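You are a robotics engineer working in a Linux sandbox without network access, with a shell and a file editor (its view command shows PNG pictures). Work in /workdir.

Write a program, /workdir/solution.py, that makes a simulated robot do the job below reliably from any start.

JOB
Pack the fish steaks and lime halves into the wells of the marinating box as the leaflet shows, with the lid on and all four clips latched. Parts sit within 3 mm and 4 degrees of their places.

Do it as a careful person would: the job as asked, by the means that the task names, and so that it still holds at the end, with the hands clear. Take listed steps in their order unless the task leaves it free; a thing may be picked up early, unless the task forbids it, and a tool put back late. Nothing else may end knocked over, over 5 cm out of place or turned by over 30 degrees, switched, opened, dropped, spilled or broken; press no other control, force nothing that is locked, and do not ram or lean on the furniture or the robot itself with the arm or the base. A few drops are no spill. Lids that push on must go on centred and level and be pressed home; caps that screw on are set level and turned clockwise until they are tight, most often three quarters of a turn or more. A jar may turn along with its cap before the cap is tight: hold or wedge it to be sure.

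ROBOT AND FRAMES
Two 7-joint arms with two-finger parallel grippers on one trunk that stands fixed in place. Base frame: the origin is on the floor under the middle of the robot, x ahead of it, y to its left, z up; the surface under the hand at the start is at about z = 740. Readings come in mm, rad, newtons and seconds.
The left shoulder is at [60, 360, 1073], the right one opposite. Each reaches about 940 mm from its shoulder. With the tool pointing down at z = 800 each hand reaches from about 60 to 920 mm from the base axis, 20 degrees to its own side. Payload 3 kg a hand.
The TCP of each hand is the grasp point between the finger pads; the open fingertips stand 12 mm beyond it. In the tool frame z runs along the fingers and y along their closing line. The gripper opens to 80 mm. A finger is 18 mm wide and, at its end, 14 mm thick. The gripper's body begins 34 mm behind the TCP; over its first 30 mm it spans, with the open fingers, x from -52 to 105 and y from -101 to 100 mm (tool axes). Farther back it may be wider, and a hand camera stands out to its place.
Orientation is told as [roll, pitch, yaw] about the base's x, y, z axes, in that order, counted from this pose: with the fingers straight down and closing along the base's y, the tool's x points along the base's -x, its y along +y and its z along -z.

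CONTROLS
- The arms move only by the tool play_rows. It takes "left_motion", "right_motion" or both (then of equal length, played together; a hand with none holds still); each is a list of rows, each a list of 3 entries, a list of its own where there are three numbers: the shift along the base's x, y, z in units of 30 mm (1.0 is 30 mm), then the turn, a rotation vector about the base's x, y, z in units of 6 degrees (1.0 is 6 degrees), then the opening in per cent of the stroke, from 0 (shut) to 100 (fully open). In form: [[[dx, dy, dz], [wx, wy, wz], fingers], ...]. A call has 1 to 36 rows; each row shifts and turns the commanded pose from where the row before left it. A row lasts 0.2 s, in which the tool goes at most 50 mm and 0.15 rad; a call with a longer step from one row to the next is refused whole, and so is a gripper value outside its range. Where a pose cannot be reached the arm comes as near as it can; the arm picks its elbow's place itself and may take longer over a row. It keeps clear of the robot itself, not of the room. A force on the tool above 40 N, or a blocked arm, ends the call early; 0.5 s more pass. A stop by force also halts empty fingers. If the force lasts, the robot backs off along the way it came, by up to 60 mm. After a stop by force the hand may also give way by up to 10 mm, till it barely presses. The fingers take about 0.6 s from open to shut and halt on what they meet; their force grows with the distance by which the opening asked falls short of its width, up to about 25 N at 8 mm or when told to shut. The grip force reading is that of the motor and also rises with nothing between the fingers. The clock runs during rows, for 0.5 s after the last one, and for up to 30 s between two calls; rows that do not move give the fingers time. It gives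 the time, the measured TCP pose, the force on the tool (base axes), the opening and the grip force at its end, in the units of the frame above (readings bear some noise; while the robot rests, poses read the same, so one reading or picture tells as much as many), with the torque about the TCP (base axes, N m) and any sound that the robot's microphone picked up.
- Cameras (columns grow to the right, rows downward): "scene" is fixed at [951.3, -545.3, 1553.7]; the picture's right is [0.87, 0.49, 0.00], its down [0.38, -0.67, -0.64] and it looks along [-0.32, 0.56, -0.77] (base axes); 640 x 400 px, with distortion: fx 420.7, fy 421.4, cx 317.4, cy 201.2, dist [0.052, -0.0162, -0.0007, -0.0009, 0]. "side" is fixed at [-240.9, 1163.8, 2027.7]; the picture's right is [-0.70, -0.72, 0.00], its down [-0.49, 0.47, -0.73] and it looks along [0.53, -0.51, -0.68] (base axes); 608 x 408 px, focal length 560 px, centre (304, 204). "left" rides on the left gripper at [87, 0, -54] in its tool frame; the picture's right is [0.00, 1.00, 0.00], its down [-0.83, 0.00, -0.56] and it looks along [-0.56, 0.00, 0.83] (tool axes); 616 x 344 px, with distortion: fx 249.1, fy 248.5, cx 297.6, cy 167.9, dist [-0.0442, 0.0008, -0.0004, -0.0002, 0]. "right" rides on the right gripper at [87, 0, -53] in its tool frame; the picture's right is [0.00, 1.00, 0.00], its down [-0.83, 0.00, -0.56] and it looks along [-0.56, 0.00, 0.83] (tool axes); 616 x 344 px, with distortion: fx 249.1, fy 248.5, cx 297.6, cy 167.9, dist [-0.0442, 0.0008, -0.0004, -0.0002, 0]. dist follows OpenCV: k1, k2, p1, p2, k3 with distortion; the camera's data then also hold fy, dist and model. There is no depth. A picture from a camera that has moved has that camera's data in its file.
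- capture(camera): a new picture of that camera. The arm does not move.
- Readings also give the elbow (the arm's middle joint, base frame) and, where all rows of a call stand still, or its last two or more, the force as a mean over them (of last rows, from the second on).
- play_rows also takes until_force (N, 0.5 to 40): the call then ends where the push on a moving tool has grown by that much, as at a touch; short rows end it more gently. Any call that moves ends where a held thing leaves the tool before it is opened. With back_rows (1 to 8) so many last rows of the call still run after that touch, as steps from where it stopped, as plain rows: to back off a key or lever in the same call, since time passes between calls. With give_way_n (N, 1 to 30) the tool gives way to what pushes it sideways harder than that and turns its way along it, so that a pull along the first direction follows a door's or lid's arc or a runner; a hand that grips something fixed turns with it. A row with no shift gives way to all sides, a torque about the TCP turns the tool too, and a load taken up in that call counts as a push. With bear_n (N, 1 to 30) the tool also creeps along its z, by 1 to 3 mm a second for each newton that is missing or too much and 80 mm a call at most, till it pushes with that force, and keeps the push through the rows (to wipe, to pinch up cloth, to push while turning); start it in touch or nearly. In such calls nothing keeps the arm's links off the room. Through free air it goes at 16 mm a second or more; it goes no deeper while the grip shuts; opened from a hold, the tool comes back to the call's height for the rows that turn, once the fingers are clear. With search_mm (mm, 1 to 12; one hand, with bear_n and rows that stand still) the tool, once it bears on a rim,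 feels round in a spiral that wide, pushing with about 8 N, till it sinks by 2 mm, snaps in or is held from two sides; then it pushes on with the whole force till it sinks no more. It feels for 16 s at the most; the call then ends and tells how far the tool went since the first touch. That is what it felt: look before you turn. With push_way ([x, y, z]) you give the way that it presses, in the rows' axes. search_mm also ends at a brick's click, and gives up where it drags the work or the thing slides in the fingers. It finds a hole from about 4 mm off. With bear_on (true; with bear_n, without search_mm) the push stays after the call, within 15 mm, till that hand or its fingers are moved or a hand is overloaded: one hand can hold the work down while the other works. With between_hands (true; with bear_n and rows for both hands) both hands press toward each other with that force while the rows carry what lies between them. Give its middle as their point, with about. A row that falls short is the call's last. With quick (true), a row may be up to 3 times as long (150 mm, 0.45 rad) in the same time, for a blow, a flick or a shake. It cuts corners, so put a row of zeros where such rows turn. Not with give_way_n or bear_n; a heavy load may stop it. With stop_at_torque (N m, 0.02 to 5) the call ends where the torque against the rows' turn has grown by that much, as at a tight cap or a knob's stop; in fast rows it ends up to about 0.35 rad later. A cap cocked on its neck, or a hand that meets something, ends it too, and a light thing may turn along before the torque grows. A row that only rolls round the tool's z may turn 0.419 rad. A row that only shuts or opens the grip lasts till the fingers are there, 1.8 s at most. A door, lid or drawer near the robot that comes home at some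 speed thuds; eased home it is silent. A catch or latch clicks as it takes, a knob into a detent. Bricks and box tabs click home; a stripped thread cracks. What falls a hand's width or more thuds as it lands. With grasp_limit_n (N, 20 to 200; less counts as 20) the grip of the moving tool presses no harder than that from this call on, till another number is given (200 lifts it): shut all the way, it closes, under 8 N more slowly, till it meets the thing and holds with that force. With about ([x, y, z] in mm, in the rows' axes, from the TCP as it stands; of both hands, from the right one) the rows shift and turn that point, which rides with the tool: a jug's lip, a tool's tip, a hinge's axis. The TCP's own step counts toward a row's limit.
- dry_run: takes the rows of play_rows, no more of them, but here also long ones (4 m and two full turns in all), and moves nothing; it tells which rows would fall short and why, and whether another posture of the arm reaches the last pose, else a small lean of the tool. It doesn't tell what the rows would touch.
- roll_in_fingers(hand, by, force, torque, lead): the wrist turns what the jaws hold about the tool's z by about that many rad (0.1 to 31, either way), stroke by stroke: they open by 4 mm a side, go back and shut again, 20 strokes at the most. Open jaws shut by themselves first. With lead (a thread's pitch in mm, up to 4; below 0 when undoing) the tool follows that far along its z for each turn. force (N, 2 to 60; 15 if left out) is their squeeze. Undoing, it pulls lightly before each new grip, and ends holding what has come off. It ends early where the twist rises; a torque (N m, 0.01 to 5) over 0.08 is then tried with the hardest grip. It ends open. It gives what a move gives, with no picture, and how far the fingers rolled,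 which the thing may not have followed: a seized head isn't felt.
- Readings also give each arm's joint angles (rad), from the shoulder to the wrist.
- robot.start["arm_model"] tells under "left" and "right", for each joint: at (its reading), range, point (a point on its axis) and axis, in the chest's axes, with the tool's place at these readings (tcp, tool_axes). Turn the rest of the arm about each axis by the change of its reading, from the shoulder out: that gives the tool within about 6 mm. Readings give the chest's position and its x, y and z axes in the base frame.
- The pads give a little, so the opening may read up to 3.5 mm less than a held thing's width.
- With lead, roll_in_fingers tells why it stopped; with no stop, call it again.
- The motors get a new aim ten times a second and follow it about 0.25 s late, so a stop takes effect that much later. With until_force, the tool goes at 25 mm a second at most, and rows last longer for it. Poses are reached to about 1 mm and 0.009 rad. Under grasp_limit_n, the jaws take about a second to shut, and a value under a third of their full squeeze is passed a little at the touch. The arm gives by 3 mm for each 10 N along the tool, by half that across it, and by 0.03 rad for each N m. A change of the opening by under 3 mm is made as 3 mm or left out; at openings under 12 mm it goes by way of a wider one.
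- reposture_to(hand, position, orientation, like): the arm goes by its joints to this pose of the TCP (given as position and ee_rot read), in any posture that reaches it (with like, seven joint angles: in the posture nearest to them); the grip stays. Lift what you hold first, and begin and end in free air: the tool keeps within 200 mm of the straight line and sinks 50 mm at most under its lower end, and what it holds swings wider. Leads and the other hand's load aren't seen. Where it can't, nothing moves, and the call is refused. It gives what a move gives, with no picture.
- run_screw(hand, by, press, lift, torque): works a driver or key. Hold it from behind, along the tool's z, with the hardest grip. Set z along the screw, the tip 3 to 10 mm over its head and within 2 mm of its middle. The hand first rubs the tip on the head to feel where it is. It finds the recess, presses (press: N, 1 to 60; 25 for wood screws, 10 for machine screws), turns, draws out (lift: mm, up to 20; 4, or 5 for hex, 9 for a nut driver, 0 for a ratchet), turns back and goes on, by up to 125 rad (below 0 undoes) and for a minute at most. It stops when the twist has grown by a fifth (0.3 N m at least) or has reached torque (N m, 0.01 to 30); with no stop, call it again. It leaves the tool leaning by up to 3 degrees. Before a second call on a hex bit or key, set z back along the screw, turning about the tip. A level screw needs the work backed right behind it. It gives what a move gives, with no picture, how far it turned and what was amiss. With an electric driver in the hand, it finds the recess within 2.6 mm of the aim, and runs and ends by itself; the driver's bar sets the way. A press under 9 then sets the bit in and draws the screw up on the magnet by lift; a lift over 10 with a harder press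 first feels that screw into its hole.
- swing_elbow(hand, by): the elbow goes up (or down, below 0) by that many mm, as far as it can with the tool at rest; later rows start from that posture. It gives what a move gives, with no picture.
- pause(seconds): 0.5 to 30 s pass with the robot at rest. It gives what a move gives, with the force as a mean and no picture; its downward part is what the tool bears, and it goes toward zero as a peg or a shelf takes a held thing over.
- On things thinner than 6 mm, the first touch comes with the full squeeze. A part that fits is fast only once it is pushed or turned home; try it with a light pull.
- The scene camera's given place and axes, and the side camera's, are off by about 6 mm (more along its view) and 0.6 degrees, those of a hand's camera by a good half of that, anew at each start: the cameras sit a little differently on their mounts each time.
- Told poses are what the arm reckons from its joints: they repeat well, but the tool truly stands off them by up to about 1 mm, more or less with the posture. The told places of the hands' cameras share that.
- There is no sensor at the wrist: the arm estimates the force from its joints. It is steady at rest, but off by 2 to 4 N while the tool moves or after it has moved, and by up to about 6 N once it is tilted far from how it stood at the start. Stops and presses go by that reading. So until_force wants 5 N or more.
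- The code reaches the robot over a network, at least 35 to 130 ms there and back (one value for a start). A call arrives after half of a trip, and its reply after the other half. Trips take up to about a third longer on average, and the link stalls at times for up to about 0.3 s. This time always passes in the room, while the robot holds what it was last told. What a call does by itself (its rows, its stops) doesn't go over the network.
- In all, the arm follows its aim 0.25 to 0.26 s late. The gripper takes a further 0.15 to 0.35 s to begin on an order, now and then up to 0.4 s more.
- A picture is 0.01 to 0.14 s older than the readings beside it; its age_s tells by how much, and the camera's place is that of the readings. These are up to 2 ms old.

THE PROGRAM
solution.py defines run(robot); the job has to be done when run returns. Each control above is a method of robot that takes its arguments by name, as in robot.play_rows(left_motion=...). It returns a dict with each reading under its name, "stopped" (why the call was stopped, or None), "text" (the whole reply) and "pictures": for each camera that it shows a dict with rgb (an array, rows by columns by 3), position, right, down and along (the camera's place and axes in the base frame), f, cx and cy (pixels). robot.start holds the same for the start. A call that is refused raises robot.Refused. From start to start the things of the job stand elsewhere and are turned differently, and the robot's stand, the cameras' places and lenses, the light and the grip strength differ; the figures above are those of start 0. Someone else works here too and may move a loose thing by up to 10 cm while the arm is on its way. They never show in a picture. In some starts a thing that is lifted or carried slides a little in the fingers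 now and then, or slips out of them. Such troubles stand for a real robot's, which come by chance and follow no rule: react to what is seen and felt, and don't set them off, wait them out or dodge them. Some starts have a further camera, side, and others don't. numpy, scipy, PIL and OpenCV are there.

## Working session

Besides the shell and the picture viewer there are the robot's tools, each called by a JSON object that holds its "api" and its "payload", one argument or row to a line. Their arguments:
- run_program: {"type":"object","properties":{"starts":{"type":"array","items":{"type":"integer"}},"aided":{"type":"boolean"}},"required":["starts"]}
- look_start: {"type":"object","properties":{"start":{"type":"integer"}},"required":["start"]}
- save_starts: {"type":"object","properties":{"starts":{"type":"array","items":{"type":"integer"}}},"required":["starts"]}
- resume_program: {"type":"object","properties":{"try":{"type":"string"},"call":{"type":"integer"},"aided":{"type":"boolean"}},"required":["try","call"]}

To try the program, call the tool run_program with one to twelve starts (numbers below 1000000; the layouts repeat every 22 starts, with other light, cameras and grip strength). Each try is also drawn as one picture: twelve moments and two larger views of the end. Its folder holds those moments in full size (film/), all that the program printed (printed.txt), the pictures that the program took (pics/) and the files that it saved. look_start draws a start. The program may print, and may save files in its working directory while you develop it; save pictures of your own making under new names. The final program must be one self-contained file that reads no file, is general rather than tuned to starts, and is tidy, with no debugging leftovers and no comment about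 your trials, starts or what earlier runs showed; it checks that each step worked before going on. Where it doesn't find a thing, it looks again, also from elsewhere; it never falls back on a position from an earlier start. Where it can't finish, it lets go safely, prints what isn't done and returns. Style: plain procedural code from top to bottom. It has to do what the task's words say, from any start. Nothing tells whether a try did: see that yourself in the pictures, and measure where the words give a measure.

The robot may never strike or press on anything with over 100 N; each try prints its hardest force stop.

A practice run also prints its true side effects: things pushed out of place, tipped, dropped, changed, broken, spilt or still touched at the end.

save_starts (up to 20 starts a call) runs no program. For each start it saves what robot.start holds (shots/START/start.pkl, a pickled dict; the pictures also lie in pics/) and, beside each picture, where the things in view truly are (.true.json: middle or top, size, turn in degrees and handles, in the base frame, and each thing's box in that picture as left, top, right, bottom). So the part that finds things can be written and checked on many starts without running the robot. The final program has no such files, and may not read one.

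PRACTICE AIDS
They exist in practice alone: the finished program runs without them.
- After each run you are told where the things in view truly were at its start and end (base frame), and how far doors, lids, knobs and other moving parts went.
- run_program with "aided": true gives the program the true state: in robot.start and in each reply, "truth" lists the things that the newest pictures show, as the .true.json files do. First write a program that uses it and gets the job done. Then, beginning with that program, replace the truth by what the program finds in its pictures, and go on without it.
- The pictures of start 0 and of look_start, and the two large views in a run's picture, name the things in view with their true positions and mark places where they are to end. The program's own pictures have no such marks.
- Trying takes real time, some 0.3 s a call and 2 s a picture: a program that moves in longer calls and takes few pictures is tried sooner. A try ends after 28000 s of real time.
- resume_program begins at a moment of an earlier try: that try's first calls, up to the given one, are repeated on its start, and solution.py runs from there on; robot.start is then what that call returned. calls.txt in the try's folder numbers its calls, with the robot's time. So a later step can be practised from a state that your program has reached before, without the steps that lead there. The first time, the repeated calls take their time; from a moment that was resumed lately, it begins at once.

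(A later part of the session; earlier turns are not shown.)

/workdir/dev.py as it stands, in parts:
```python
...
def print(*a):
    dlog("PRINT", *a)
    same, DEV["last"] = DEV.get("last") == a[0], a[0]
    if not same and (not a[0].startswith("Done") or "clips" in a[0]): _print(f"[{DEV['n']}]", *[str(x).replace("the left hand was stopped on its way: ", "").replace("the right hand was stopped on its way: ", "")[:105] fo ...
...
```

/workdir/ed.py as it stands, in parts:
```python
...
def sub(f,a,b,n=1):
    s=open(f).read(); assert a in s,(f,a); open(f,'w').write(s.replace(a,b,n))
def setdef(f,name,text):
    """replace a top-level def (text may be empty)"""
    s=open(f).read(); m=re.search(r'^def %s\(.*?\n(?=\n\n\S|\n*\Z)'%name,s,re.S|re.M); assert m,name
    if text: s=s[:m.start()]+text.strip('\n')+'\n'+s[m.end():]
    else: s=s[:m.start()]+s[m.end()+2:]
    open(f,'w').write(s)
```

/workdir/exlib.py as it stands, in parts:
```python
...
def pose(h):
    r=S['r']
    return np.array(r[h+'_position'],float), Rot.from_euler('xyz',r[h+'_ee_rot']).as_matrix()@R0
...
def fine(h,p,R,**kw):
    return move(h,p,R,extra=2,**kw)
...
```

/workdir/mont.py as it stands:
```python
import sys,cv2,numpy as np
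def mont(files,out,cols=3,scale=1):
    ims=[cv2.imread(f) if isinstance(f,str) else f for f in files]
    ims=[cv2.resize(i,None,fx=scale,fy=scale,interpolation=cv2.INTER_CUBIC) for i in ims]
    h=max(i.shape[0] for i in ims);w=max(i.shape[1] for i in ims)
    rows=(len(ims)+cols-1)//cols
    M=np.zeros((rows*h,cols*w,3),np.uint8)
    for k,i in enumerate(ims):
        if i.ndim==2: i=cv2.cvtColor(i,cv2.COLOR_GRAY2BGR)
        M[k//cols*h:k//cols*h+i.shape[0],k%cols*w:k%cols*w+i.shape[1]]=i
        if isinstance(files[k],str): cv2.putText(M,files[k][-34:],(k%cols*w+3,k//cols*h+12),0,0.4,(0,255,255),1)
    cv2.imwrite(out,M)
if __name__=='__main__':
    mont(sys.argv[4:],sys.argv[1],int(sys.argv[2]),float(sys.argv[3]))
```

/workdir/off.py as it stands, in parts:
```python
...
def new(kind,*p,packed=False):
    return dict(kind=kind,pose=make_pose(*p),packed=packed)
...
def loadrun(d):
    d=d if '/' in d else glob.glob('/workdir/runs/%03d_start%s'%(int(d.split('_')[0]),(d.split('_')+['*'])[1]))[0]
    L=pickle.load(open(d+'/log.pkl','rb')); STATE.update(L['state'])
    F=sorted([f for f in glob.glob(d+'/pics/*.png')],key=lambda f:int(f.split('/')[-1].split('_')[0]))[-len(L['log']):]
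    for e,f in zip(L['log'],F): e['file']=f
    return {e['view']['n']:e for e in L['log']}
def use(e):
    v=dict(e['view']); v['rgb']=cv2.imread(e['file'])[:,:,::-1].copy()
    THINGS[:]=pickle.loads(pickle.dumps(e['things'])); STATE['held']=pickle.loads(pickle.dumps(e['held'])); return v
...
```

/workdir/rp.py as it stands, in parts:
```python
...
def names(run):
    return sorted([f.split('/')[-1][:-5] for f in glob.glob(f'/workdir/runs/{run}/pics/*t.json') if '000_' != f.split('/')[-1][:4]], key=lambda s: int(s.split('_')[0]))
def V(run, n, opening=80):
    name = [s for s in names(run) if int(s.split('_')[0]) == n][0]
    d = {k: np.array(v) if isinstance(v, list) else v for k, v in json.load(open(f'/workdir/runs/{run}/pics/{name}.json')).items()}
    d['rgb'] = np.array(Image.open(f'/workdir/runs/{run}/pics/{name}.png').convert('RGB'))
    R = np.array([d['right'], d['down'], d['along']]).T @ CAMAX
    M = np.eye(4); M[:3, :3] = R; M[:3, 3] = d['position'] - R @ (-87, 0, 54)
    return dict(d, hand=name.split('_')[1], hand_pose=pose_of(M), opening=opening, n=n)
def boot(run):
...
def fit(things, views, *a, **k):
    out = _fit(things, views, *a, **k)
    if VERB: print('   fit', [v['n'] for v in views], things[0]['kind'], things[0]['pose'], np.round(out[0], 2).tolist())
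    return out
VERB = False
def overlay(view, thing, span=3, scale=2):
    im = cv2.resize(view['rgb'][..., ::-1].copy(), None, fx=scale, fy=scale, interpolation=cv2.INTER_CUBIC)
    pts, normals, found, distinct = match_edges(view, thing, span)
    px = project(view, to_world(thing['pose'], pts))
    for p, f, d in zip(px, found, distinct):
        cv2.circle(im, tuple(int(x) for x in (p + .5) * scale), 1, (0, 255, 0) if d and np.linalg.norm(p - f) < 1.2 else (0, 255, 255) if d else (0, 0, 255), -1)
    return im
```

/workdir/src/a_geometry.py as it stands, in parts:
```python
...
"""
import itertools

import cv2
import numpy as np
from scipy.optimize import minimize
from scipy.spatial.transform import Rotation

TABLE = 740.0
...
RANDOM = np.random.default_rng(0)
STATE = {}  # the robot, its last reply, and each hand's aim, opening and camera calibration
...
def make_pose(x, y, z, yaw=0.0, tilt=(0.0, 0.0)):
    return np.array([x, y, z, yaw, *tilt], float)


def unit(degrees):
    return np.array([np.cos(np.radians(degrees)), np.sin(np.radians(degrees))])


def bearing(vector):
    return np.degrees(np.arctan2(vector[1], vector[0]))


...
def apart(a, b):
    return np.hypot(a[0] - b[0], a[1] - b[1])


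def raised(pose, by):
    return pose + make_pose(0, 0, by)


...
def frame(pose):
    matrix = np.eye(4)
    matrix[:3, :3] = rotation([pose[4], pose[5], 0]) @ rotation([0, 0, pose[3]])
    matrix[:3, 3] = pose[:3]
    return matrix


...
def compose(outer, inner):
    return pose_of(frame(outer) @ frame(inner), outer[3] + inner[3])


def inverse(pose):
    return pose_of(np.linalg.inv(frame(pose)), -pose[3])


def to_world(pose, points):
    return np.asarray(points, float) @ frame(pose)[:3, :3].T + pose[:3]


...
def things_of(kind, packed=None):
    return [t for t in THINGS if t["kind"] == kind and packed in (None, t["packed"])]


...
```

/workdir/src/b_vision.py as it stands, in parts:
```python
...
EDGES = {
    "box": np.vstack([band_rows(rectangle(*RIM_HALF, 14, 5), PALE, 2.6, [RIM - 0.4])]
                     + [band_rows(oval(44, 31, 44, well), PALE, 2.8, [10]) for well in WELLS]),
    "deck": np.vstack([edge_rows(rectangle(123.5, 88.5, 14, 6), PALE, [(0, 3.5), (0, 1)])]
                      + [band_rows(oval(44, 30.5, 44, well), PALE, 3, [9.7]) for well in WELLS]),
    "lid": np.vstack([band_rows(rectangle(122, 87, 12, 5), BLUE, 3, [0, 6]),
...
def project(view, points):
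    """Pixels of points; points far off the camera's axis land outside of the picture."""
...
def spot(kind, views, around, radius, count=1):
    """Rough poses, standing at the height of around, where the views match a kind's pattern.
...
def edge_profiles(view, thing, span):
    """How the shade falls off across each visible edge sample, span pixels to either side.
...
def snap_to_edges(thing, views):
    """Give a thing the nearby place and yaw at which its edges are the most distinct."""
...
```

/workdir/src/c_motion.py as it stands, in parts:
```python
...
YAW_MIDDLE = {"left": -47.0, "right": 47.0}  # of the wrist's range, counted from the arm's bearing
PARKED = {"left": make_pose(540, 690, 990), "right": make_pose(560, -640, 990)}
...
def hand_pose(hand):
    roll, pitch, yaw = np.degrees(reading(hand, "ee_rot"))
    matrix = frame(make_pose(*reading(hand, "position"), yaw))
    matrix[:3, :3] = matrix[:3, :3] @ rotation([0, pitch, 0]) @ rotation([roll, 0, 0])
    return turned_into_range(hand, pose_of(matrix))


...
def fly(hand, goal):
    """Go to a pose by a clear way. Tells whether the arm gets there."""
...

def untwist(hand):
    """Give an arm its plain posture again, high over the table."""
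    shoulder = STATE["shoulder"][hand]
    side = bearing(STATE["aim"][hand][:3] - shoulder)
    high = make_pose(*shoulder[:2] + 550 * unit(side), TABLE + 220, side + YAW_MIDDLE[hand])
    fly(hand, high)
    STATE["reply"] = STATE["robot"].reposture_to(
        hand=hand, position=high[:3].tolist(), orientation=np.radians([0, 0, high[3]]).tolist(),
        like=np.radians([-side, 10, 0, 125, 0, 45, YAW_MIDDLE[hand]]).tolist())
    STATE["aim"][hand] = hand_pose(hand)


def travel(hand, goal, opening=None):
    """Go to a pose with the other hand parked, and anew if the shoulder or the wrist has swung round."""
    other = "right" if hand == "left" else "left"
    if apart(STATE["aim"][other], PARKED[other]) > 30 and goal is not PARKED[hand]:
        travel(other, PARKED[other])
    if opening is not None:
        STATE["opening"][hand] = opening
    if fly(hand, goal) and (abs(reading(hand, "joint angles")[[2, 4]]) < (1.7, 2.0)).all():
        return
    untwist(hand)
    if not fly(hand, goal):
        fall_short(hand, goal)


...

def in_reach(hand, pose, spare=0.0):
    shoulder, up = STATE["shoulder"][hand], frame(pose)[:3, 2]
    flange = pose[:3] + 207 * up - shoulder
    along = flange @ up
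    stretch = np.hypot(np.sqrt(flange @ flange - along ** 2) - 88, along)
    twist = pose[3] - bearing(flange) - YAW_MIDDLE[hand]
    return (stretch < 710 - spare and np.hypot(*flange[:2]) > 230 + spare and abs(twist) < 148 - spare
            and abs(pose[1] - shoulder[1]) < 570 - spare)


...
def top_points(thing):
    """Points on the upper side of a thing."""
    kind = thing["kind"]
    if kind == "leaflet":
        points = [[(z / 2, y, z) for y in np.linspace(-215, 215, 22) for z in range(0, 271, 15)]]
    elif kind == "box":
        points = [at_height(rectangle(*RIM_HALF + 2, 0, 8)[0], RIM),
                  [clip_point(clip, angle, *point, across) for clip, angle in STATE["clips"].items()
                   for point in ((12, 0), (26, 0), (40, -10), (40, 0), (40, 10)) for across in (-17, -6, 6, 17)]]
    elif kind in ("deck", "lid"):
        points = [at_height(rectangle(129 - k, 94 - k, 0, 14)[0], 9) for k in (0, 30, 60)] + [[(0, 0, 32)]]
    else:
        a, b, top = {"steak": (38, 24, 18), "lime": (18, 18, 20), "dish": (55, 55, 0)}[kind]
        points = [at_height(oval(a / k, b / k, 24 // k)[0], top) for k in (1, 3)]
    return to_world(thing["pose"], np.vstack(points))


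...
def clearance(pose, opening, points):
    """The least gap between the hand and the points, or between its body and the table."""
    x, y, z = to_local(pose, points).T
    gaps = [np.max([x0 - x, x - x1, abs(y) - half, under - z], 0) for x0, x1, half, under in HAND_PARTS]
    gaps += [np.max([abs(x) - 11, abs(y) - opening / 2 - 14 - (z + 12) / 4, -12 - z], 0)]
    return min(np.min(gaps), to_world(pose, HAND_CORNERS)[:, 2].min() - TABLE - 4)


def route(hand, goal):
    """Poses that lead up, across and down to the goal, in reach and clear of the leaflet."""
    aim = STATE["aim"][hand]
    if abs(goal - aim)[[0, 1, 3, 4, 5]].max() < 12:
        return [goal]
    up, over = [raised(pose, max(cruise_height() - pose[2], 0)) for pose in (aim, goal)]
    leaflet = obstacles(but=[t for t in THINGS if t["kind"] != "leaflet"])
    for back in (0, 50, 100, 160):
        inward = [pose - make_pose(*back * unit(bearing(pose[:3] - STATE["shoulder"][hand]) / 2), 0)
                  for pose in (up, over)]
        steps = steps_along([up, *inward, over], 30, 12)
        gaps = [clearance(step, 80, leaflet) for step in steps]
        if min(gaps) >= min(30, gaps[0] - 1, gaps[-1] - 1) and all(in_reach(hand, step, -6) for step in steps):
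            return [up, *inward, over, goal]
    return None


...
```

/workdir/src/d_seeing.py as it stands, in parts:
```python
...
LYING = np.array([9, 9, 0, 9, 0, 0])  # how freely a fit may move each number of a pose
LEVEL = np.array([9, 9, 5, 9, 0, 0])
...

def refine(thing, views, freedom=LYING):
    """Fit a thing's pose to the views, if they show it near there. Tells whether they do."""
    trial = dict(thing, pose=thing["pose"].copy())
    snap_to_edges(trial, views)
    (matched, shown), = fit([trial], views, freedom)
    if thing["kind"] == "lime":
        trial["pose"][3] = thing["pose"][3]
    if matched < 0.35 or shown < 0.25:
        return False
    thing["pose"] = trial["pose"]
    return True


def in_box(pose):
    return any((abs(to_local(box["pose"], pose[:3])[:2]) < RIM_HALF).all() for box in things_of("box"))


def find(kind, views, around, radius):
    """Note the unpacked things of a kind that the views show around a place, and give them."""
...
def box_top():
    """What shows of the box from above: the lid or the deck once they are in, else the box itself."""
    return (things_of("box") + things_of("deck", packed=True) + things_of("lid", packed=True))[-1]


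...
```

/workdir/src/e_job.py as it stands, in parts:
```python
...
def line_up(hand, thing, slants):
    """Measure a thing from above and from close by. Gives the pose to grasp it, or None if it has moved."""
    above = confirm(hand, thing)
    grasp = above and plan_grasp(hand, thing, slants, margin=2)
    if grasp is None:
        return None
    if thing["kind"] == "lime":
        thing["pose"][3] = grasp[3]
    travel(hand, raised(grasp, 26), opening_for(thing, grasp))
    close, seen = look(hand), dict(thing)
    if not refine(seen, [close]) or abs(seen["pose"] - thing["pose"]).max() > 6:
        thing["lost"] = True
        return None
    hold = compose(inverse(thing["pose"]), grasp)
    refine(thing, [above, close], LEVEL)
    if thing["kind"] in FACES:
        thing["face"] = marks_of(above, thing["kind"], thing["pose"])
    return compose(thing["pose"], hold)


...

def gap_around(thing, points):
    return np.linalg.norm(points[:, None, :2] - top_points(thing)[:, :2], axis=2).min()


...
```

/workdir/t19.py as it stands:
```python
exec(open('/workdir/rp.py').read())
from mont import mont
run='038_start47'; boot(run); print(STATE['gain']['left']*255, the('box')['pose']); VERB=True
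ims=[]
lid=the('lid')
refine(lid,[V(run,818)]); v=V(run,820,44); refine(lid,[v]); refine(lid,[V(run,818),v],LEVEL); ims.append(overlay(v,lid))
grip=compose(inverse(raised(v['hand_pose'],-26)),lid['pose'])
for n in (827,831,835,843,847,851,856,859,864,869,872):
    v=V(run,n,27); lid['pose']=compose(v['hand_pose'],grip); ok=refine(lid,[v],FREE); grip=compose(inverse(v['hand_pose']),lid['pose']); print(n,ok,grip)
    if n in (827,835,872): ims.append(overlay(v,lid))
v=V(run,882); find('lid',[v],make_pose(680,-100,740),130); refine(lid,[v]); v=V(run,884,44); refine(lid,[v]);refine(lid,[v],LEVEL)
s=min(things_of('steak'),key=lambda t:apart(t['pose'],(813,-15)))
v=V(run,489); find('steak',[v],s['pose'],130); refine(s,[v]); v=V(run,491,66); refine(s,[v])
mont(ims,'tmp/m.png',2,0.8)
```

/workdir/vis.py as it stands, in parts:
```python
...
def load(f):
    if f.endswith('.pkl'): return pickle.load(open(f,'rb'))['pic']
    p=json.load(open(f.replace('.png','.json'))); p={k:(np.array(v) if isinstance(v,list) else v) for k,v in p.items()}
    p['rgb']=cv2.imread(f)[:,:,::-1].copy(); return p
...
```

View /workdir/tmp/m.png

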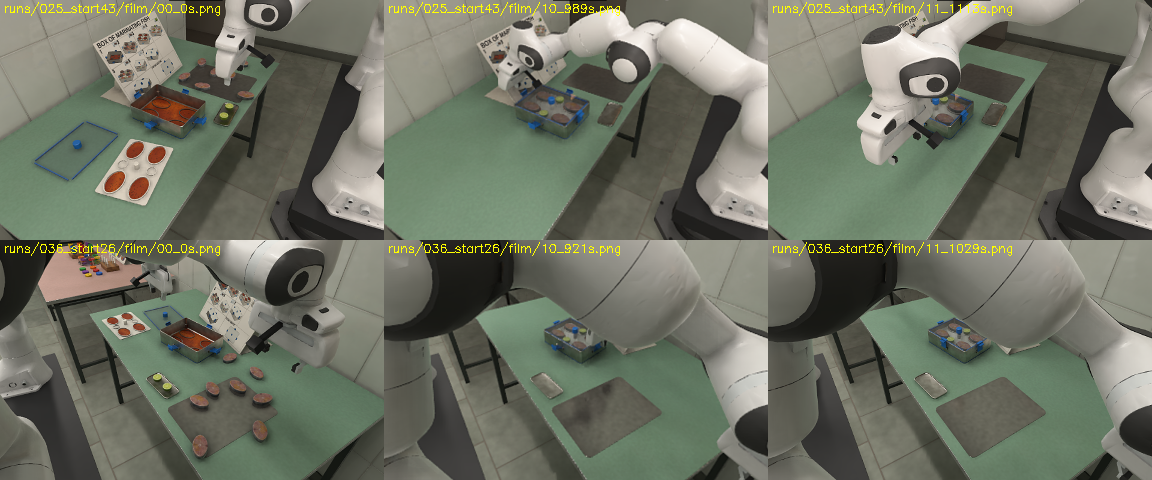

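```bash
cd /workdir && cp -r src src_bak38 && cat ed.py lay.py && cat > e14.py <<'E'
exec(open('/workdir/ed.py').read())
setdef(D,'refine','''def refine(thing, views, freedom=LYING):
    """Fit a thing's pose to the views, if they show it near there. Tells whether they do."""
    start, to_beat = thing["pose"], 0.35
    for height in (0, -3, 3, -6, -9, -12) if freedom[2] else (0,):
        trial = dict(thing, pose=raised(start, height))
        snap_to_edges(trial, views)
        (matched, shown), = fit([trial], views, freedom)
        if thing["kind"] == "lime":
            trial["pose"][3] = start[3]
        if matched > to_beat and shown > 0.25:
            thing["pose"], to_beat = trial["pose"], matched + 0.08
        if to_beat > 0.78:
            break
    return thing["pose"] is not start
''')
sub(J,'if not refine(seen, [close]) or','if not refine(seen, [close], LEVEL) or')
sub(A,'import itertools\n','import contextlib\nimport itertools\n')
sub(A,'from scipy.spatial.transform','from scipy.spatial.distance import cdist\nfrom scipy.spatial.transform')
setdef(C,'untwist','''def untwist(hand):
    """Give an arm its plain posture again, high over the table, if there is a way to it."""
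    shoulder = STATE["shoulder"][hand]
    side = np.clip(bearing(STATE["aim"][hand][:3] - shoulder), -30, 30)
    high = make_pose(*shoulder[:2] + 550 * unit(side), TABLE + 220, side + YAW_MIDDLE[hand])
    fly(hand, high)
    with contextlib.suppress(STATE["robot"].Refused):
        STATE["reply"] = STATE["robot"].reposture_to(
            hand=hand, position=high[:3].tolist(), orientation=np.radians([0, 0, high[3]]).tolist(),
            like=np.radians([-side, 10, 0, 125, 0, 45, YAW_MIDDLE[hand]]).tolist())
    STATE["aim"][hand] = hand_pose(hand)
''')
sub(C,'''        travel(other, PARKED[other])
''','''        travel(other, PARKED[other])
        STATE["reply"] = STATE["robot"].swing_elbow(hand=other, by=300)
''')
setdef(C,'in_reach','''def in_reach(hand, pose, spare=0.0):
    shoulder, up = STATE["shoulder"][hand], frame(pose)[:3, 2]
    flange = pose[:3] + 207 * up - shoulder
    along = flange @ up
    stretch = np.hypot(np.sqrt(flange @ flange - along ** 2) - 88, along)
    twist = pose[3] - bearing(flange) - YAW_MIDDLE[hand]
    return (stretch < 710 - spare and abs(twist) < 148 - spare and abs(pose[1] - shoulder[1]) < 570 - spare
            and all(apart(shoulder + flange, either) > 230 + spare for either in STATE["shoulder"].values()))
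''')
sub(C,'''        points = [[(z / 2, y, z) for y in np.linspace(-215, 215, 22) for z in range(0, 271, 15)]]
''','''        points = [[(z / 2, y, z) for y in np.linspace(-215, 215, 22) for z in range(0, 271, 15)],
                  [(200 - z / 4, y, z) for y in (-215, 215) for z in range(0, 271, 15)]]
''')
sub(C,'def route(hand, goal):','''def flying_clearance(pose, points):
    """The least gap between the points and the open hand or what it holds."""
    held, gap = STATE["held"], clearance(pose, 80, points)
    if held:
        return min(gap, cdist(top_points(dict(held, pose=compose(pose, held["grip"]))), points).min())
    return gap


def route(hand, goal):''')
sub(C,'gaps = [clearance(step, 80, leaflet) for step in steps]','gaps = [flying_clearance(step, leaflet) for step in steps]')
sub(C,'for back in (0, 50, 100, 160):','for back in (0, 50, 100, 160, 230):')
sub(C,'min(30, gaps[0] - 1, gaps[-1] - 1)','min(30, gaps[0] - 2, gaps[-1] - 2)')
setdef(J,'gap_around','''def gap_around(thing, points):
    return cdist(points[:, :2], top_points(thing)[:, :2]).min()
''')
E
python3 e14.py && python3 chk.py && python3 t19.py | grep -v "^   fit \[8[2-7]"
```

```text
import re
A,B,C,D,J=['/workdir/src/'+x for x in('a_geometry.py','b_vision.py','c_motion.py','d_seeing.py','e_job.py')]
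def sub(f,a,b,n=1):
    s=open(f).read(); assert a in s,(f,a); open(f,'w').write(s.replace(a,b,n))
def setdef(f,name,text):
    """replace a top-level def (text may be empty)"""
    s=open(f).read(); m=re.search(r'^def %s\(.*?\n(?=\n\n\S|\n*\Z)'%name,s,re.S|re.M); assert m,name
    if text: s=s[:m.start()]+text.strip('\n')+'\n'+s[m.end():]
    else: s=s[:m.start()]+s[m.end()+2:]
    open(f,'w').write(s)
from off import *
def layout(k):
    T={}
    for f in glob.glob(f'shots/{k}/pics/*.true.json')+glob.glob(f'shots/{k}/*.true.json'):
        d=json.load(open(f)); d=d['things'] if isinstance(d,dict) else d
        for t in d:
            if 'centre' in t: T[t['name'],tuple(t['centre'])]=t
    THINGS.clear()
    for t in T.values():
        for kind,nm in NAMES.items():
            if nm in t['name'] and kind!='dish':
                p=make_pose(*t['centre'][:2],t['centre'][2]-HALF[kind],t['yaw'])
                if kind=='leaflet': p[3]+=90; p=compose(p,make_pose(-67,0,0))
                THINGS.append(dict(kind=kind,pose=p,packed=False))
    THINGS.extend([dict(l,kind='dish') for l in things_of('lime')])
    STATE.update(shoulder={'left':np.array([60,360,1073.]),'right':np.array([60,-360,1073.])},aim={h:p.copy() for h,p in PARKED.items()},clips=dict.fromkeys(CLIPS,70),held=None,beyond=[])
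    STATE["table"] = cv2.convexHull(obstacles(things_of("leaflet"))[1:, :2].astype(np.float32))
if __name__=='__main__':
  for k in range(22):
    layout(k); out=[]
    if not things_of('leaflet'): out.append('noleaf')
    for kind in ['steak']*4+['deck','lime','lime']+['steak']*4+['lid']:
        things = sorted(things_of(kind, packed=False), key=lambda t: apart(t["pose"], STATE["shoulder"]["left"]))
        if not things: out.append('-'); continue
        ways = [(hand, thing, slants) for hand, slants in WAYS_TO_GRASP for thing in things]
        way = next((way for way in ways if plan_grasp(*way) is not None), None)
        if way is None: out.append(f"NONE {kind}{things[0]['pose'][[0,1,3]].astype(int)}"); forget(things[:1]); continue
        if way[2] is PLAIN: out.append(way[0][0])
        else:
            g=compose(inverse(way[1]['pose']),plan_grasp(*way)); out.append(f"{way[0][0]}({wrap(g[3],180):.0f},{g[4:]@unit(g[3]+90):.0f},{g[4:]@unit(g[3]):.0f})")
        forget([way[1]])
    print(k,*out)
unused set()
unused local fit {'unknown'}
steak [[1.0, 2.83], [1.0, 4.0], [0.99, 3.0]] [0.08, -0.41, 5.92, 0.38, -0.14, -0.05]
box [[0.88, 4.91]] [-2.01, -1.24, -6.81, 0.02, -0.59, -0.02]
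[2.2 2.3 2.3] [681.2 160.3 740.   11.    0.    0. ]
   fit [818] lid [755.1 579.6 740.   68.    0.    0. ] [0.9, 0.9]
   fit [818, 820] lid [754.8 579.9 740.2  68.    0.    0. ] [0.86, 1.59]
827 True [ -0.7  -0.1 -29.2 134.7   0.1  -0.4]
831 True [ -0.8  -0.1 -29.2 134.7   0.   -0.5]
835 True [ -1.1  -0.3 -29.2 134.6   0.2   0.2]
843 True [ -1.    0.1 -29.2 134.6   0.9   0.4]
847 True [ -1.    0.2 -29.2 134.6   0.8   0.4]
851 True [ -1.8  -0.9 -29.  134.5   0.7   0.5]
856 True [ -1.3   0.  -28.9 134.3   0.4   1. ]
859 True [ -1.3  -0.1 -28.8 134.3   0.4   1. ]
864 True [ -1.5  -1.1 -28.6 134.3  -0.3   0.1]
869 True [ -1.6  -0.3 -27.8 134.2  -0.    1.7]
872 True [ -4.1   1.4 -31.2 134.   -0.1   2.7]
   fit [882] lid [682.8 -97.7 740.    9.9   0.    0. ] [0.57, 0.94]
   fit [884] lid [681.3 -97.6 740.   10.5   0.    0. ] [0.33, 0.72]
   fit [884] lid [684.1 -97.2 742.   10.5   0.    0. ] [0.81, 0.72]
   fit [489] steak [812.5 -14.6 741.   77.9   0.    0. ] [1.0, 1.0]
   fit [491] steak [811.6 -22.  741.   85.3   0.    0. ] [0.61, 1.0]
```

```bash
cd /workdir && cat > t21.py <<'E'
exec(open('/workdir/rp.py').read())
from mont import mont
run='038_start47'; boot(run); VERB=True
ims=[]
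lid=the('lid')
for n in (869,872):
    v=V(run,n,27); lid['pose']=compose(v['hand_pose'],make_pose(-1.5,-0.5,-28.5,134.3,(0,1))); ok=refine(lid,[v],FREE); print(n,ok,compose(inverse(v['hand_pose']),lid['pose']))
    fit([lid],[v],FREE); fit([lid],[v],FREE); ims.append(overlay(v,lid))
s=min(things_of('steak'),key=lambda t:apart(t['pose'],(813,-15)))
a=V(run,489); find('steak',[a],s['pose'],130); refine(s,[a]); v=V(run,491,66); ims.append(overlay(v,s)); t=dict(s); refine(t,[v],LEVEL); ims.append(overlay(v,t)); refine(s,[a,v],LEVEL)
mont([i[100:600,250:1000] if k>1 else cv2.resize(i,None,fx=0.61,fy=0.61,interpolation=cv2.INTER_AREA) for k,i in enumerate(ims)],'tmp/m.png',2,1)
E
python3 t21.py
```

```text
steak [[1.0, 2.83], [1.0, 4.0], [0.99, 3.0]] [0.08, -0.41, 5.92, 0.38, -0.14, -0.05]
box [[0.88, 4.91]] [-2.01, -1.24, -6.81, 0.02, -0.59, -0.02]
   fit [869] lid [682.4 160.3 815.7  10.6   0.8  -0.1] [0.82, 0.63]
869 True [ -1.6  -0.3 -27.8 134.2  -0.    1.7]
   fit [869] lid [682.4 160.3 815.7  10.6   0.8  -0.1] [0.82, 0.63]
   fit [869] lid [682.4 160.3 815.7  10.6   0.8  -0.1] [0.82, 0.63]
   fit [872] lid [680.8 159.5 808.3  10.4   0.4  -0.3] [0.46, 0.67]
   fit [872] lid [683.4 161.1 804.1  10.4   0.4  -0.1] [0.89, 0.66]
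872 True [ -2.3  -0.2 -32.3 133.6   0.1   2.1]
   fit [872] lid [683.4 161.1 804.1  10.4   0.4  -0.1] [0.89, 0.66]
   fit [872] lid [683.4 161.1 804.1  10.4   0.4  -0.1] [0.88, 0.66]
   fit [489] steak [812.5 -14.6 741.   77.9   0.    0. ] [1.0, 1.0]
   fit [491] steak [812.9 -14.5 738.3  77.2   0.    0. ] [1.0, 1.0]
   fit [489, 491] steak [812.7 -14.7 738.4  77.6   0.    0. ] [1.0, 2.0]
```

View /workdir/tmp/m.png

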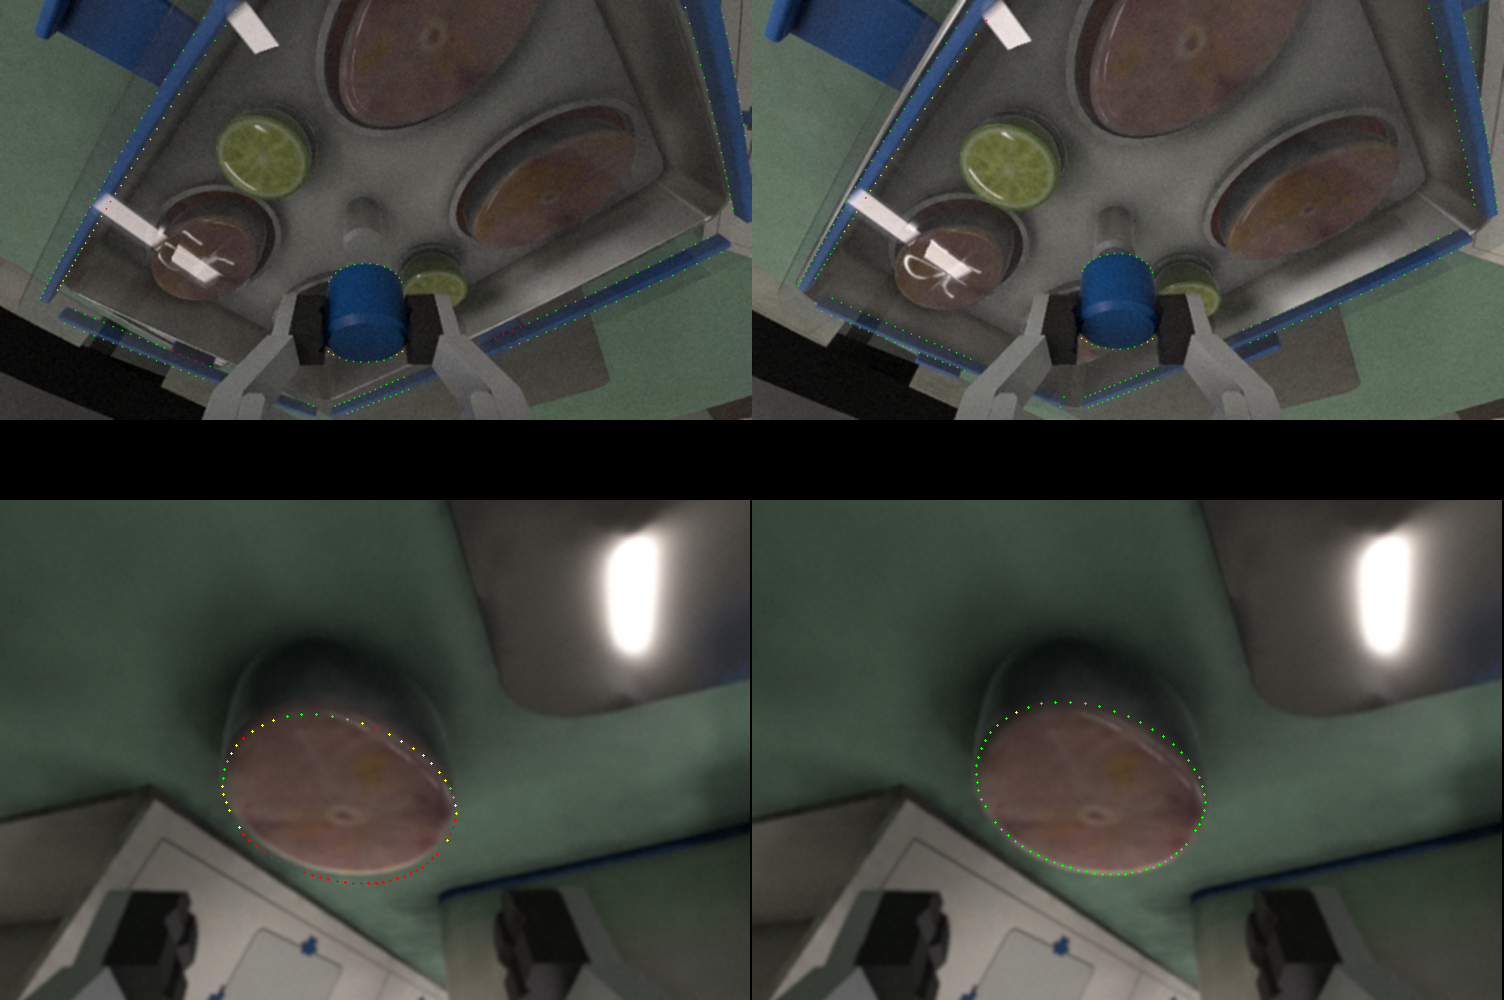

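```bash
cd /workdir && cat off.py && cat > t22.py <<'E'
exec(open('/workdir/rp.py').read())
import pickle,sys,time
rng=np.random.default_rng(1)
tot=bad=0;t0=time.time()
for run in ['035_start32','035_start35','036_start26','036_start31','036_start34','036_start36']:
    d=pickle.load(open(f'runs/{run}/log.pkl','rb')); STATE.update(d['state']); nm=names(run)
    seen=set()
    for k,e in enumerate(d['log']):
        h=e['held']
        if h and h['kind'] in PLATES and 'check_grip' in e['stack'] and h['kind'] not in seen:
            seen.add(h['kind']); THINGS[:]=e['things']
            v=dict(e['view'],rgb=np.array(Image.open(f'runs/{run}/pics/{nm[k]}.png').convert('RGB')))
            t=dict(h,pose=compose(v['hand_pose'],h['grip'])); refine(t,[v],FREE); ref=t['pose']; out=[]
            for i in range(10):
                tl=rng.normal(0,2,2); jolt=compose(make_pose(*rng.normal(0,.7,2),24+rng.uniform(-1,8),rng.normal(0,2.5),tl),make_pose(0,0,-24))
                t['pose']=compose(ref,jolt); ok=refine(t,[v],FREE); e_=abs(t['pose']-ref).max(); tot+=1
                if not ok or e_>0.5: bad+=1; out.append(f"{jolt[2:]}->{ok} {e_:.1f} m{fit([dict(t,pose=t['pose'].copy())],[v],FREE*0,(2.5,))[0][0]:.2f}")
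            print(run,h['kind'],*out[:3],len(out))
print(bad,tot,time.time()-t0)
E
python3 t22.py
```

```text
import glob,pickle,json,time,sys
exec(''.join(open(f).read() for f in sorted(glob.glob('/workdir/src/*.py'))))
from mont import mont
from scipy.spatial.transform import Rotation as Rot
np.set_printoptions(precision=2,suppress=True,linewidth=200)
def reset():
    STATE.update(mount={h:np.zeros(6) for h in('left','right')},gain={}); THINGS.clear()
def mkview(pic,r,h):
    T=np.eye(4);T[:3,:3]=Rot.from_euler('xyz',r[h+'_ee_rot']).as_matrix();T[:3,3]=r[h+'_position']
    return dict(pic,hand=h,opening=r[h+'_opening'],hand_pose=pose_of(T))
def oldview(f,h='left'):
    d=pickle.load(open(f,'rb')); return mkview(d['pic'],d['r'],h)
def new(kind,*p,packed=False):
    return dict(kind=kind,pose=make_pose(*p),packed=packed)
def draw(view,things,s=2,crop=None):
    im=cv2.resize(np.clip(view['rgb']*STATE['gain'][view['hand']]*150,0,255).astype(np.uint8)[:,:,::-1],None,fx=s,fy=s,interpolation=cv2.INTER_CUBIC)
    for t in things:
        P,N,F,ok=match_edges(view,t,2.5); U=project(view,to_world(t['pose'],P))
        for u,f,o,n in zip(U,F,ok,N):
            g=o and abs((u-f)@n)<1.2
            cv2.circle(im,tuple(np.round((u+.5)*s-.5).astype(int).tolist()),1,(0,255,0) if g else (255,0,255),-1)
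    if crop:
        c=(project(view,things[0]['pose'][:3]+[0,0,10])*s).astype(int); im=np.pad(im,((crop,crop),(crop,crop),(0,0)));c=np.clip(c,0,[616*s,344*s]); im=im[c[1]:c[1]+2*crop,c[0]:c[0]+2*crop]
    return np.ascontiguousarray(im)
NAMES = {"steak": "steak", "lime": "lime half", "deck": "deck", "lid": "box lid", "box": "marinating box", "leaflet": "leaflet", "dish": "dish"}
HALF = {"steak": 9, "lime": 10, "deck": 15, "lid": 16, "box": 33, "leaflet": 133, "dish": 4}
def loadrun(d):
    d=d if '/' in d else glob.glob('/workdir/runs/%03d_start%s'%(int(d.split('_')[0]),(d.split('_')+['*'])[1]))[0]
    L=pickle.load(open(d+'/log.pkl','rb')); STATE.update(L['state'])
    F=sorted([f for f in glob.glob(d+'/pics/*.png')],key=lambda f:int(f.split('/')[-1].split('_')[0]))[-len(L['log']):]
    for e,f in zip(L['log'],F): e['file']=f
    return {e['view']['n']:e for e in L['log']}
def use(e):
    v=dict(e['view']); v['rgb']=cv2.imread(e['file'])[:,:,::-1].copy()
    THINGS[:]=pickle.loads(pickle.dumps(e['things'])); STATE['held']=pickle.loads(pickle.dumps(e['held'])); return v
def truepose(e,kind,near):
    L=[t for t in e['truth'] if NAMES[kind] in t['name'] and 'centre' in t]
    if not L: return None
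    t=min(L,key=lambda t:np.linalg.norm(np.array(t['centre'])-near[:3]))
    held=e['held'] and e['held']['kind']==kind
    p=make_pose(*t['centre'],t['yaw'],e['view']['hand_pose'][4:] if held else (0,0))
    p[:3]=to_world(p,[0,0,-HALF[kind]]); return p
def ortho(v,pose,z,w,h,s=5,grid=10,img=None):
    X,Y=np.meshgrid(np.arange(-w*s,w*s+1)/s,-np.arange(-h*s,h*s+1)/s)
    P=to_world(pose,np.stack([X,Y,0*X+z],-1)); uv=project(v,P).astype(np.float32)
    if img is None: img=np.clip(v['rgb']*STATE['gain'][v['hand']]*170,0,255).astype(np.uint8)[:,:,::-1].copy()
    im=cv2.remap(img,uv,None,cv2.INTER_CUBIC)
    if im.ndim==2: im=cv2.cvtColor(im,cv2.COLOR_GRAY2BGR)
    if grid:
      for gx in range(-(w//grid)*grid,w+1,grid):
        for gy in range(-(h//grid)*grid,h+1,grid):
            cv2.circle(im,(int((gx+w)*s),int((h-gy)*s)),1 if gx==0 and gy==0 else 0,(0,255,255),-1)
    return im
def subject(e):
    v=e['view']
    if 'inspect' in e['stack'] and 'measure_box' not in e['stack']: return np.array([*v['position'][:2],790])
    return v['hand_pose'][:3]

def cases(d,kind):
    """(category, entry, true pose) for the pictures of one run that show a thing of this kind at work"""
    R=loadrun(d); out=[]; prev=None
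    for n,e in R.items():
        st=e['stack']; v=e['view']; held=e['held']
        cat='top' if 'confirm' in st else 'well' if 'inspect' in st and 'measure_box' not in st else ('ref' if held else 'close') if st[-1]=='pick' else 'hover' if held and 'measure_box' not in st else None
        if not cat or (held and held['kind']!=kind): continue
        if cat in('top','well'):
            d_=rotation([0,0,0])@(v['along']*np.cos(np.radians(9))-v['down']*np.sin(np.radians(9))); z=790 if cat=='well' and any(t['kind']=='deck' and t['packed'] for t in e['things']) else 750
            near=v['position']+d_*(z-v['position'][2])/d_[2]
        else: near=v['hand_pose'][:3]-[0,0,10 if held else 35]
        p=truepose(e,kind,near)
        if p is None or apart(p,near)>22: continue
        if cat=='ref': p[4:]=0
        out.append((cat,e,p))
    return out
035_start32 deck [ 0.6  0.5 -5.4 -3.8]->False 6.3 m0.06 [ 7.3  1.7  4.2 -2.2]->True 3.0 m0.39 [ 6.7 -1.7 -1.  -3.3]->True 1.4 m0.45 4
035_start32 lid [ 1.5 -1.2  0.1  0.5]->True 4.8 m0.74 [ 2.8 -5.6  1.8  0.5]->True 4.9 m0.74 [ 0.8 -3.8 -0.3  1.3]->True 4.9 m0.74 3
035_start35 deck [ 2.4 -2.5  3.  -3. ]->True 2.8 m0.37 [ 3.   3.3 -3.3  1.7]->True 2.3 m0.38 2
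035_start35 lid [ 4.2  0.4  1.9 -5.4]->True 10.6 m0.53 1
036_start26 deck [ 2.1 -2.3  0.1 -2.7]->True 1.6 m0.43 [ 6.3 -1.1  1.7 -0.1]->True 3.7 m0.43 2
036_start26 lid [-0.3 -1.  -3.3  2.8]->True 2.1 m0.64 [3.4 1.5 1.  3.2]->True 3.7 m0.58 [ 3.5  1.  -1.1  1.8]->True 2.1 m0.64 3
036_start31 deck [ 0.1 -4.2  1.4 -2.4]->True 2.4 m0.40 [ 4.6  0.9 -1.   4. ]->False 4.6 m0.10 [ 6.8 -0.8  2.4 -2. ]->True 3.6 m0.41 3
036_start31 lid [ 1.5 -0.9 -0.3  0.1]->True 0.7 m0.80 [4.2 0.1 3.5 0.4]->True 0.7 m0.80 [ 6.7  3.4 -2.2 -2.3]->True 6.1 m0.39 7
036_start34 deck [6.9 0.4 2.  2.5]->False 6.9 m0.07 [ 0.5 -5.3  2.2  0.5]->True 2.7 m0.50 [ 6.9 -0.4 -2.6 -1.2]->True 1.6 m0.46 6
036_start34 lid [5.8 2.8 0.  2. ]->True 2.7 m0.75 [ 4.7 -4.9  0.8  3.8]->True 3.3 m0.73 [ 8.  -0.9 -3.6 -2.5]->True 1.2 m0.78 5
036_start36 deck [ 4.3 -2.3 -0.7  3.4]->True 1.7 m0.46 [ 7.6 -5.4 -0.8 -1.1]->True 1.6 m0.47 2
036_start36 lid [ 2.3  0.3 -0.5 -4.2]->False 4.3 m0.02 [6.6 1.2 3.6 0.2]->True 5.6 m0.37 [ 4.9  2.2 -0.8 -2.9]->True 6.3 m0.49 7
45 120 23.23519253730774
```

```bash
cd /workdir && cat > e15.py <<'E'
exec(open('/workdir/ed.py').read())
setdef(B,'snap_to_edges','''def snap_to_edges(thing, views, freedom):
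    """Give a thing the nearby pose at which its edges are the most distinct, searching from coarse to fine."""
    units = np.diag(np.repeat([1, 65 / abs(EDGES[thing["kind"]][:, 0]).max()], 3))[freedom > 0]
    slopes, profiles = [], []
    for view in views:
        points, pixels, normals, steps, fall = edge_profiles(view, thing, 36)
        slopes.append([((project(view, to_world(thing["pose"] + step, points)) - pixels) * normals).sum(1)
                       for step in units])
        profiles.append(np.tanh(np.maximum(fall, 0) / 0.2))
    slopes, profiles = np.hstack(slopes), np.vstack(profiles)
    shifts = RANDOM.uniform(-7.5, 7.5, (8000, len(units)))
    for keep in (300, 200, 120, 70, 40, 20, 10, 3, 1):
        blurred = gaussian_filter1d(profiles, keep ** 0.35)
        columns = np.clip(2 * (shifts @ slopes - steps[0]) + 0.5, 0, len(steps) - 1).astype(int)
        best = shifts[np.argsort(-blurred[np.arange(len(blurred)), columns].sum(1))[:keep]]
        shifts = np.resize(best, (2000, len(units)))
        shifts[keep:] += RANDOM.normal(0, 0.15 * keep ** 0.35, shifts[keep:].shape)
    thing["pose"] = thing["pose"] + best[0] @ units
''')
setdef(D,'refine','''def refine(thing, views, freedom=LYING):
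    """Fit a thing's pose to the views, if they show it near there. Tells whether they do."""
    start, best = thing["pose"], 0.35
    for _ in range(4):
        trial = dict(thing, pose=start)
        snap_to_edges(trial, views, freedom)
        (matched, shown), = fit([trial], views, freedom)
        if thing["kind"] == "lime":
            trial["pose"][3] = start[3]
        if matched > best and shown > 0.25:
            thing["pose"], best = trial["pose"], matched
        if best > 0.75:
            break
    return thing["pose"] is not start
''')
sub(A,'from scipy.optimize','from scipy.ndimage import gaussian_filter1d\nfrom scipy.optimize')
E
python3 e15.py && python3 chk.py && python3 t22.py
```

```text
unused set()
unused local fit {'unknown'}
035_start32 deck 0
035_start32 lid 0
035_start35 deck 0
035_start35 lid 0
036_start26 deck 0
036_start26 lid 0
036_start31 deck 0
036_start31 lid [ 6.8 -1.3  2.  -1.2]->True 0.7 m0.76 [4.2 0.1 3.5 0.4]->True 0.6 m0.75 2
036_start34 deck 0
036_start34 lid 0
036_start36 deck 0
036_start36 lid 0
2 120 13.895175218582153
```

```bash
cd /workdir && cat > t23.py <<'E'
from off import *
import collections
OLD={}; exec(''.join(open(f).read() for f in sorted(glob.glob('/workdir/src_bak38/*.py'))),OLD); OLD['STATE']=STATE; OLD['THINGS']=THINGS
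S=collections.defaultdict(list); T=[0,0]
def cmp(tag,t,v,fo,fn):
    a,b=dict(t,pose=t['pose'].copy()),dict(t,pose=t['pose'].copy())
    t0=time.time(); oa=OLD['refine'](a,[v],fo); t1=time.time(); ob=refine(b,[v],fn); T[0]+=t1-t0; T[1]+=time.time()-t1
    d=abs(a['pose']-b['pose']).max(); S[tag,t['kind']].append(d)
    if oa!=ob or d>0.8: print(run,v['n'],tag,t['kind'],oa,ob,b['pose']-a['pose'],[round(fit([x],[v],FREE*0,(2.5,))[0][0],2) for x in (a,b)])
for run in ['35_32','35_35','36_26','36_31','36_34','36_36','37_44']:
    for n,e in loadrun(run).items():
        st=e['stack']; v=use(e)
        if 'survey' in st or 'calibrate' in st or 'search' in st: continue
        if 'measure_box' in st or 'inspect' in st or 'check_grip' in st and e['held']['kind'] in FACES:
            if not('inspect' in st and any(t['kind'] in PLATES and not t['packed'] and in_box(t['pose']) for t in THINGS)): cmp('box',box_top(),v,LYING,LYING)
        if 'confirm' in st or 'inspect' in st and 'measure_box' not in st:
            t=min([t for t in THINGS if t['kind'] in GRIPS],key=lambda t:apart(t['pose'],v['position'])-t['pose'][2]/3)
            if apart(t['pose'],v['position'])<30:
                (s,p),=spot(t['kind'],[v],t['pose'],14); f=FREE if 'inspect' in st and t['kind'] in PLATES else LYING
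                if s>0.4: cmp('top' if 'confirm' in st else 'well',dict(t,pose=p),v,f,f)
        elif st[-1]=='line_up':
            t=min([t for t in THINGS if t['kind'] in GRIPS],key=lambda t:apart(t['pose'],v['hand_pose'])); cmp('close',t,v,LEVEL,LEVEL)
for k,d in sorted(S.items()): print(k,len(d),np.percentile(d,[50,95,100]))
print(T, refine(new('steak',0,0,2000),[v],LEVEL))
E
python3 t23.py
```

```text
35_32 332 well steak True True [ 0.14  0.26  0.   -1.07  0.    0.  ] [np.float64(0.86), np.float64(0.91)]
36_34 78 box box True True [1.98 0.44 0.   0.83 0.   0.  ] [np.float64(0.39), np.float64(0.36)]
36_36 434 well steak True True [-0.19  0.11  0.   -1.    0.    0.  ] [np.float64(0.7), np.float64(0.75)]
36_36 467 well lid True True [-0.23  0.28  1.52  0.12  0.64 -0.02] [np.float64(0.77), np.float64(0.87)]
36_36 469 well lid True True [-0.35  0.43  1.62  0.04  0.51  0.02] [np.float64(0.77), np.float64(0.87)]
37_44 590 well steak True True [ -4.95  13.58   0.   -16.26   0.     0.  ] [np.float64(0.41), np.float64(0.55)]
37_44 701 close steak True True [-2.42  0.36  1.13  2.54  0.    0.  ] [np.float64(0.97), np.float64(0.98)]
37_44 960 box lid True True [0.23 0.35 0.   1.   0.   0.  ] [np.float64(0.6), np.float64(0.61)]
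('box', 'box') 135 [0.   0.03 1.98]
('box', 'deck') 214 [0.   0.01 0.33]
('box', 'lid') 97 [0.   0.14 1.  ]
('close', 'deck') 9 [0. 0. 0.]
('close', 'lid') 8 [0.01 0.01 0.01]
('close', 'lime') 17 [0.05 0.16 0.19]
('close', 'steak') 97 [0.01 0.05 2.54]
('top', 'deck') 9 [0. 0. 0.]
('top', 'lid') 9 [0.   0.01 0.01]
('top', 'lime') 17 [0.01 0.02 0.02]
('top', 'steak') 100 [0.01 0.04 0.07]
('well', 'deck') 14 [0.01 0.01 0.01]
('well', 'lid') 14 [0.01 1.56 1.62]
('well', 'lime') 29 [0.01 0.02 0.02]
('well', 'steak') 126 [ 0.01  0.63 16.26]
[49.49856972694397, 107.24665975570679] False
```

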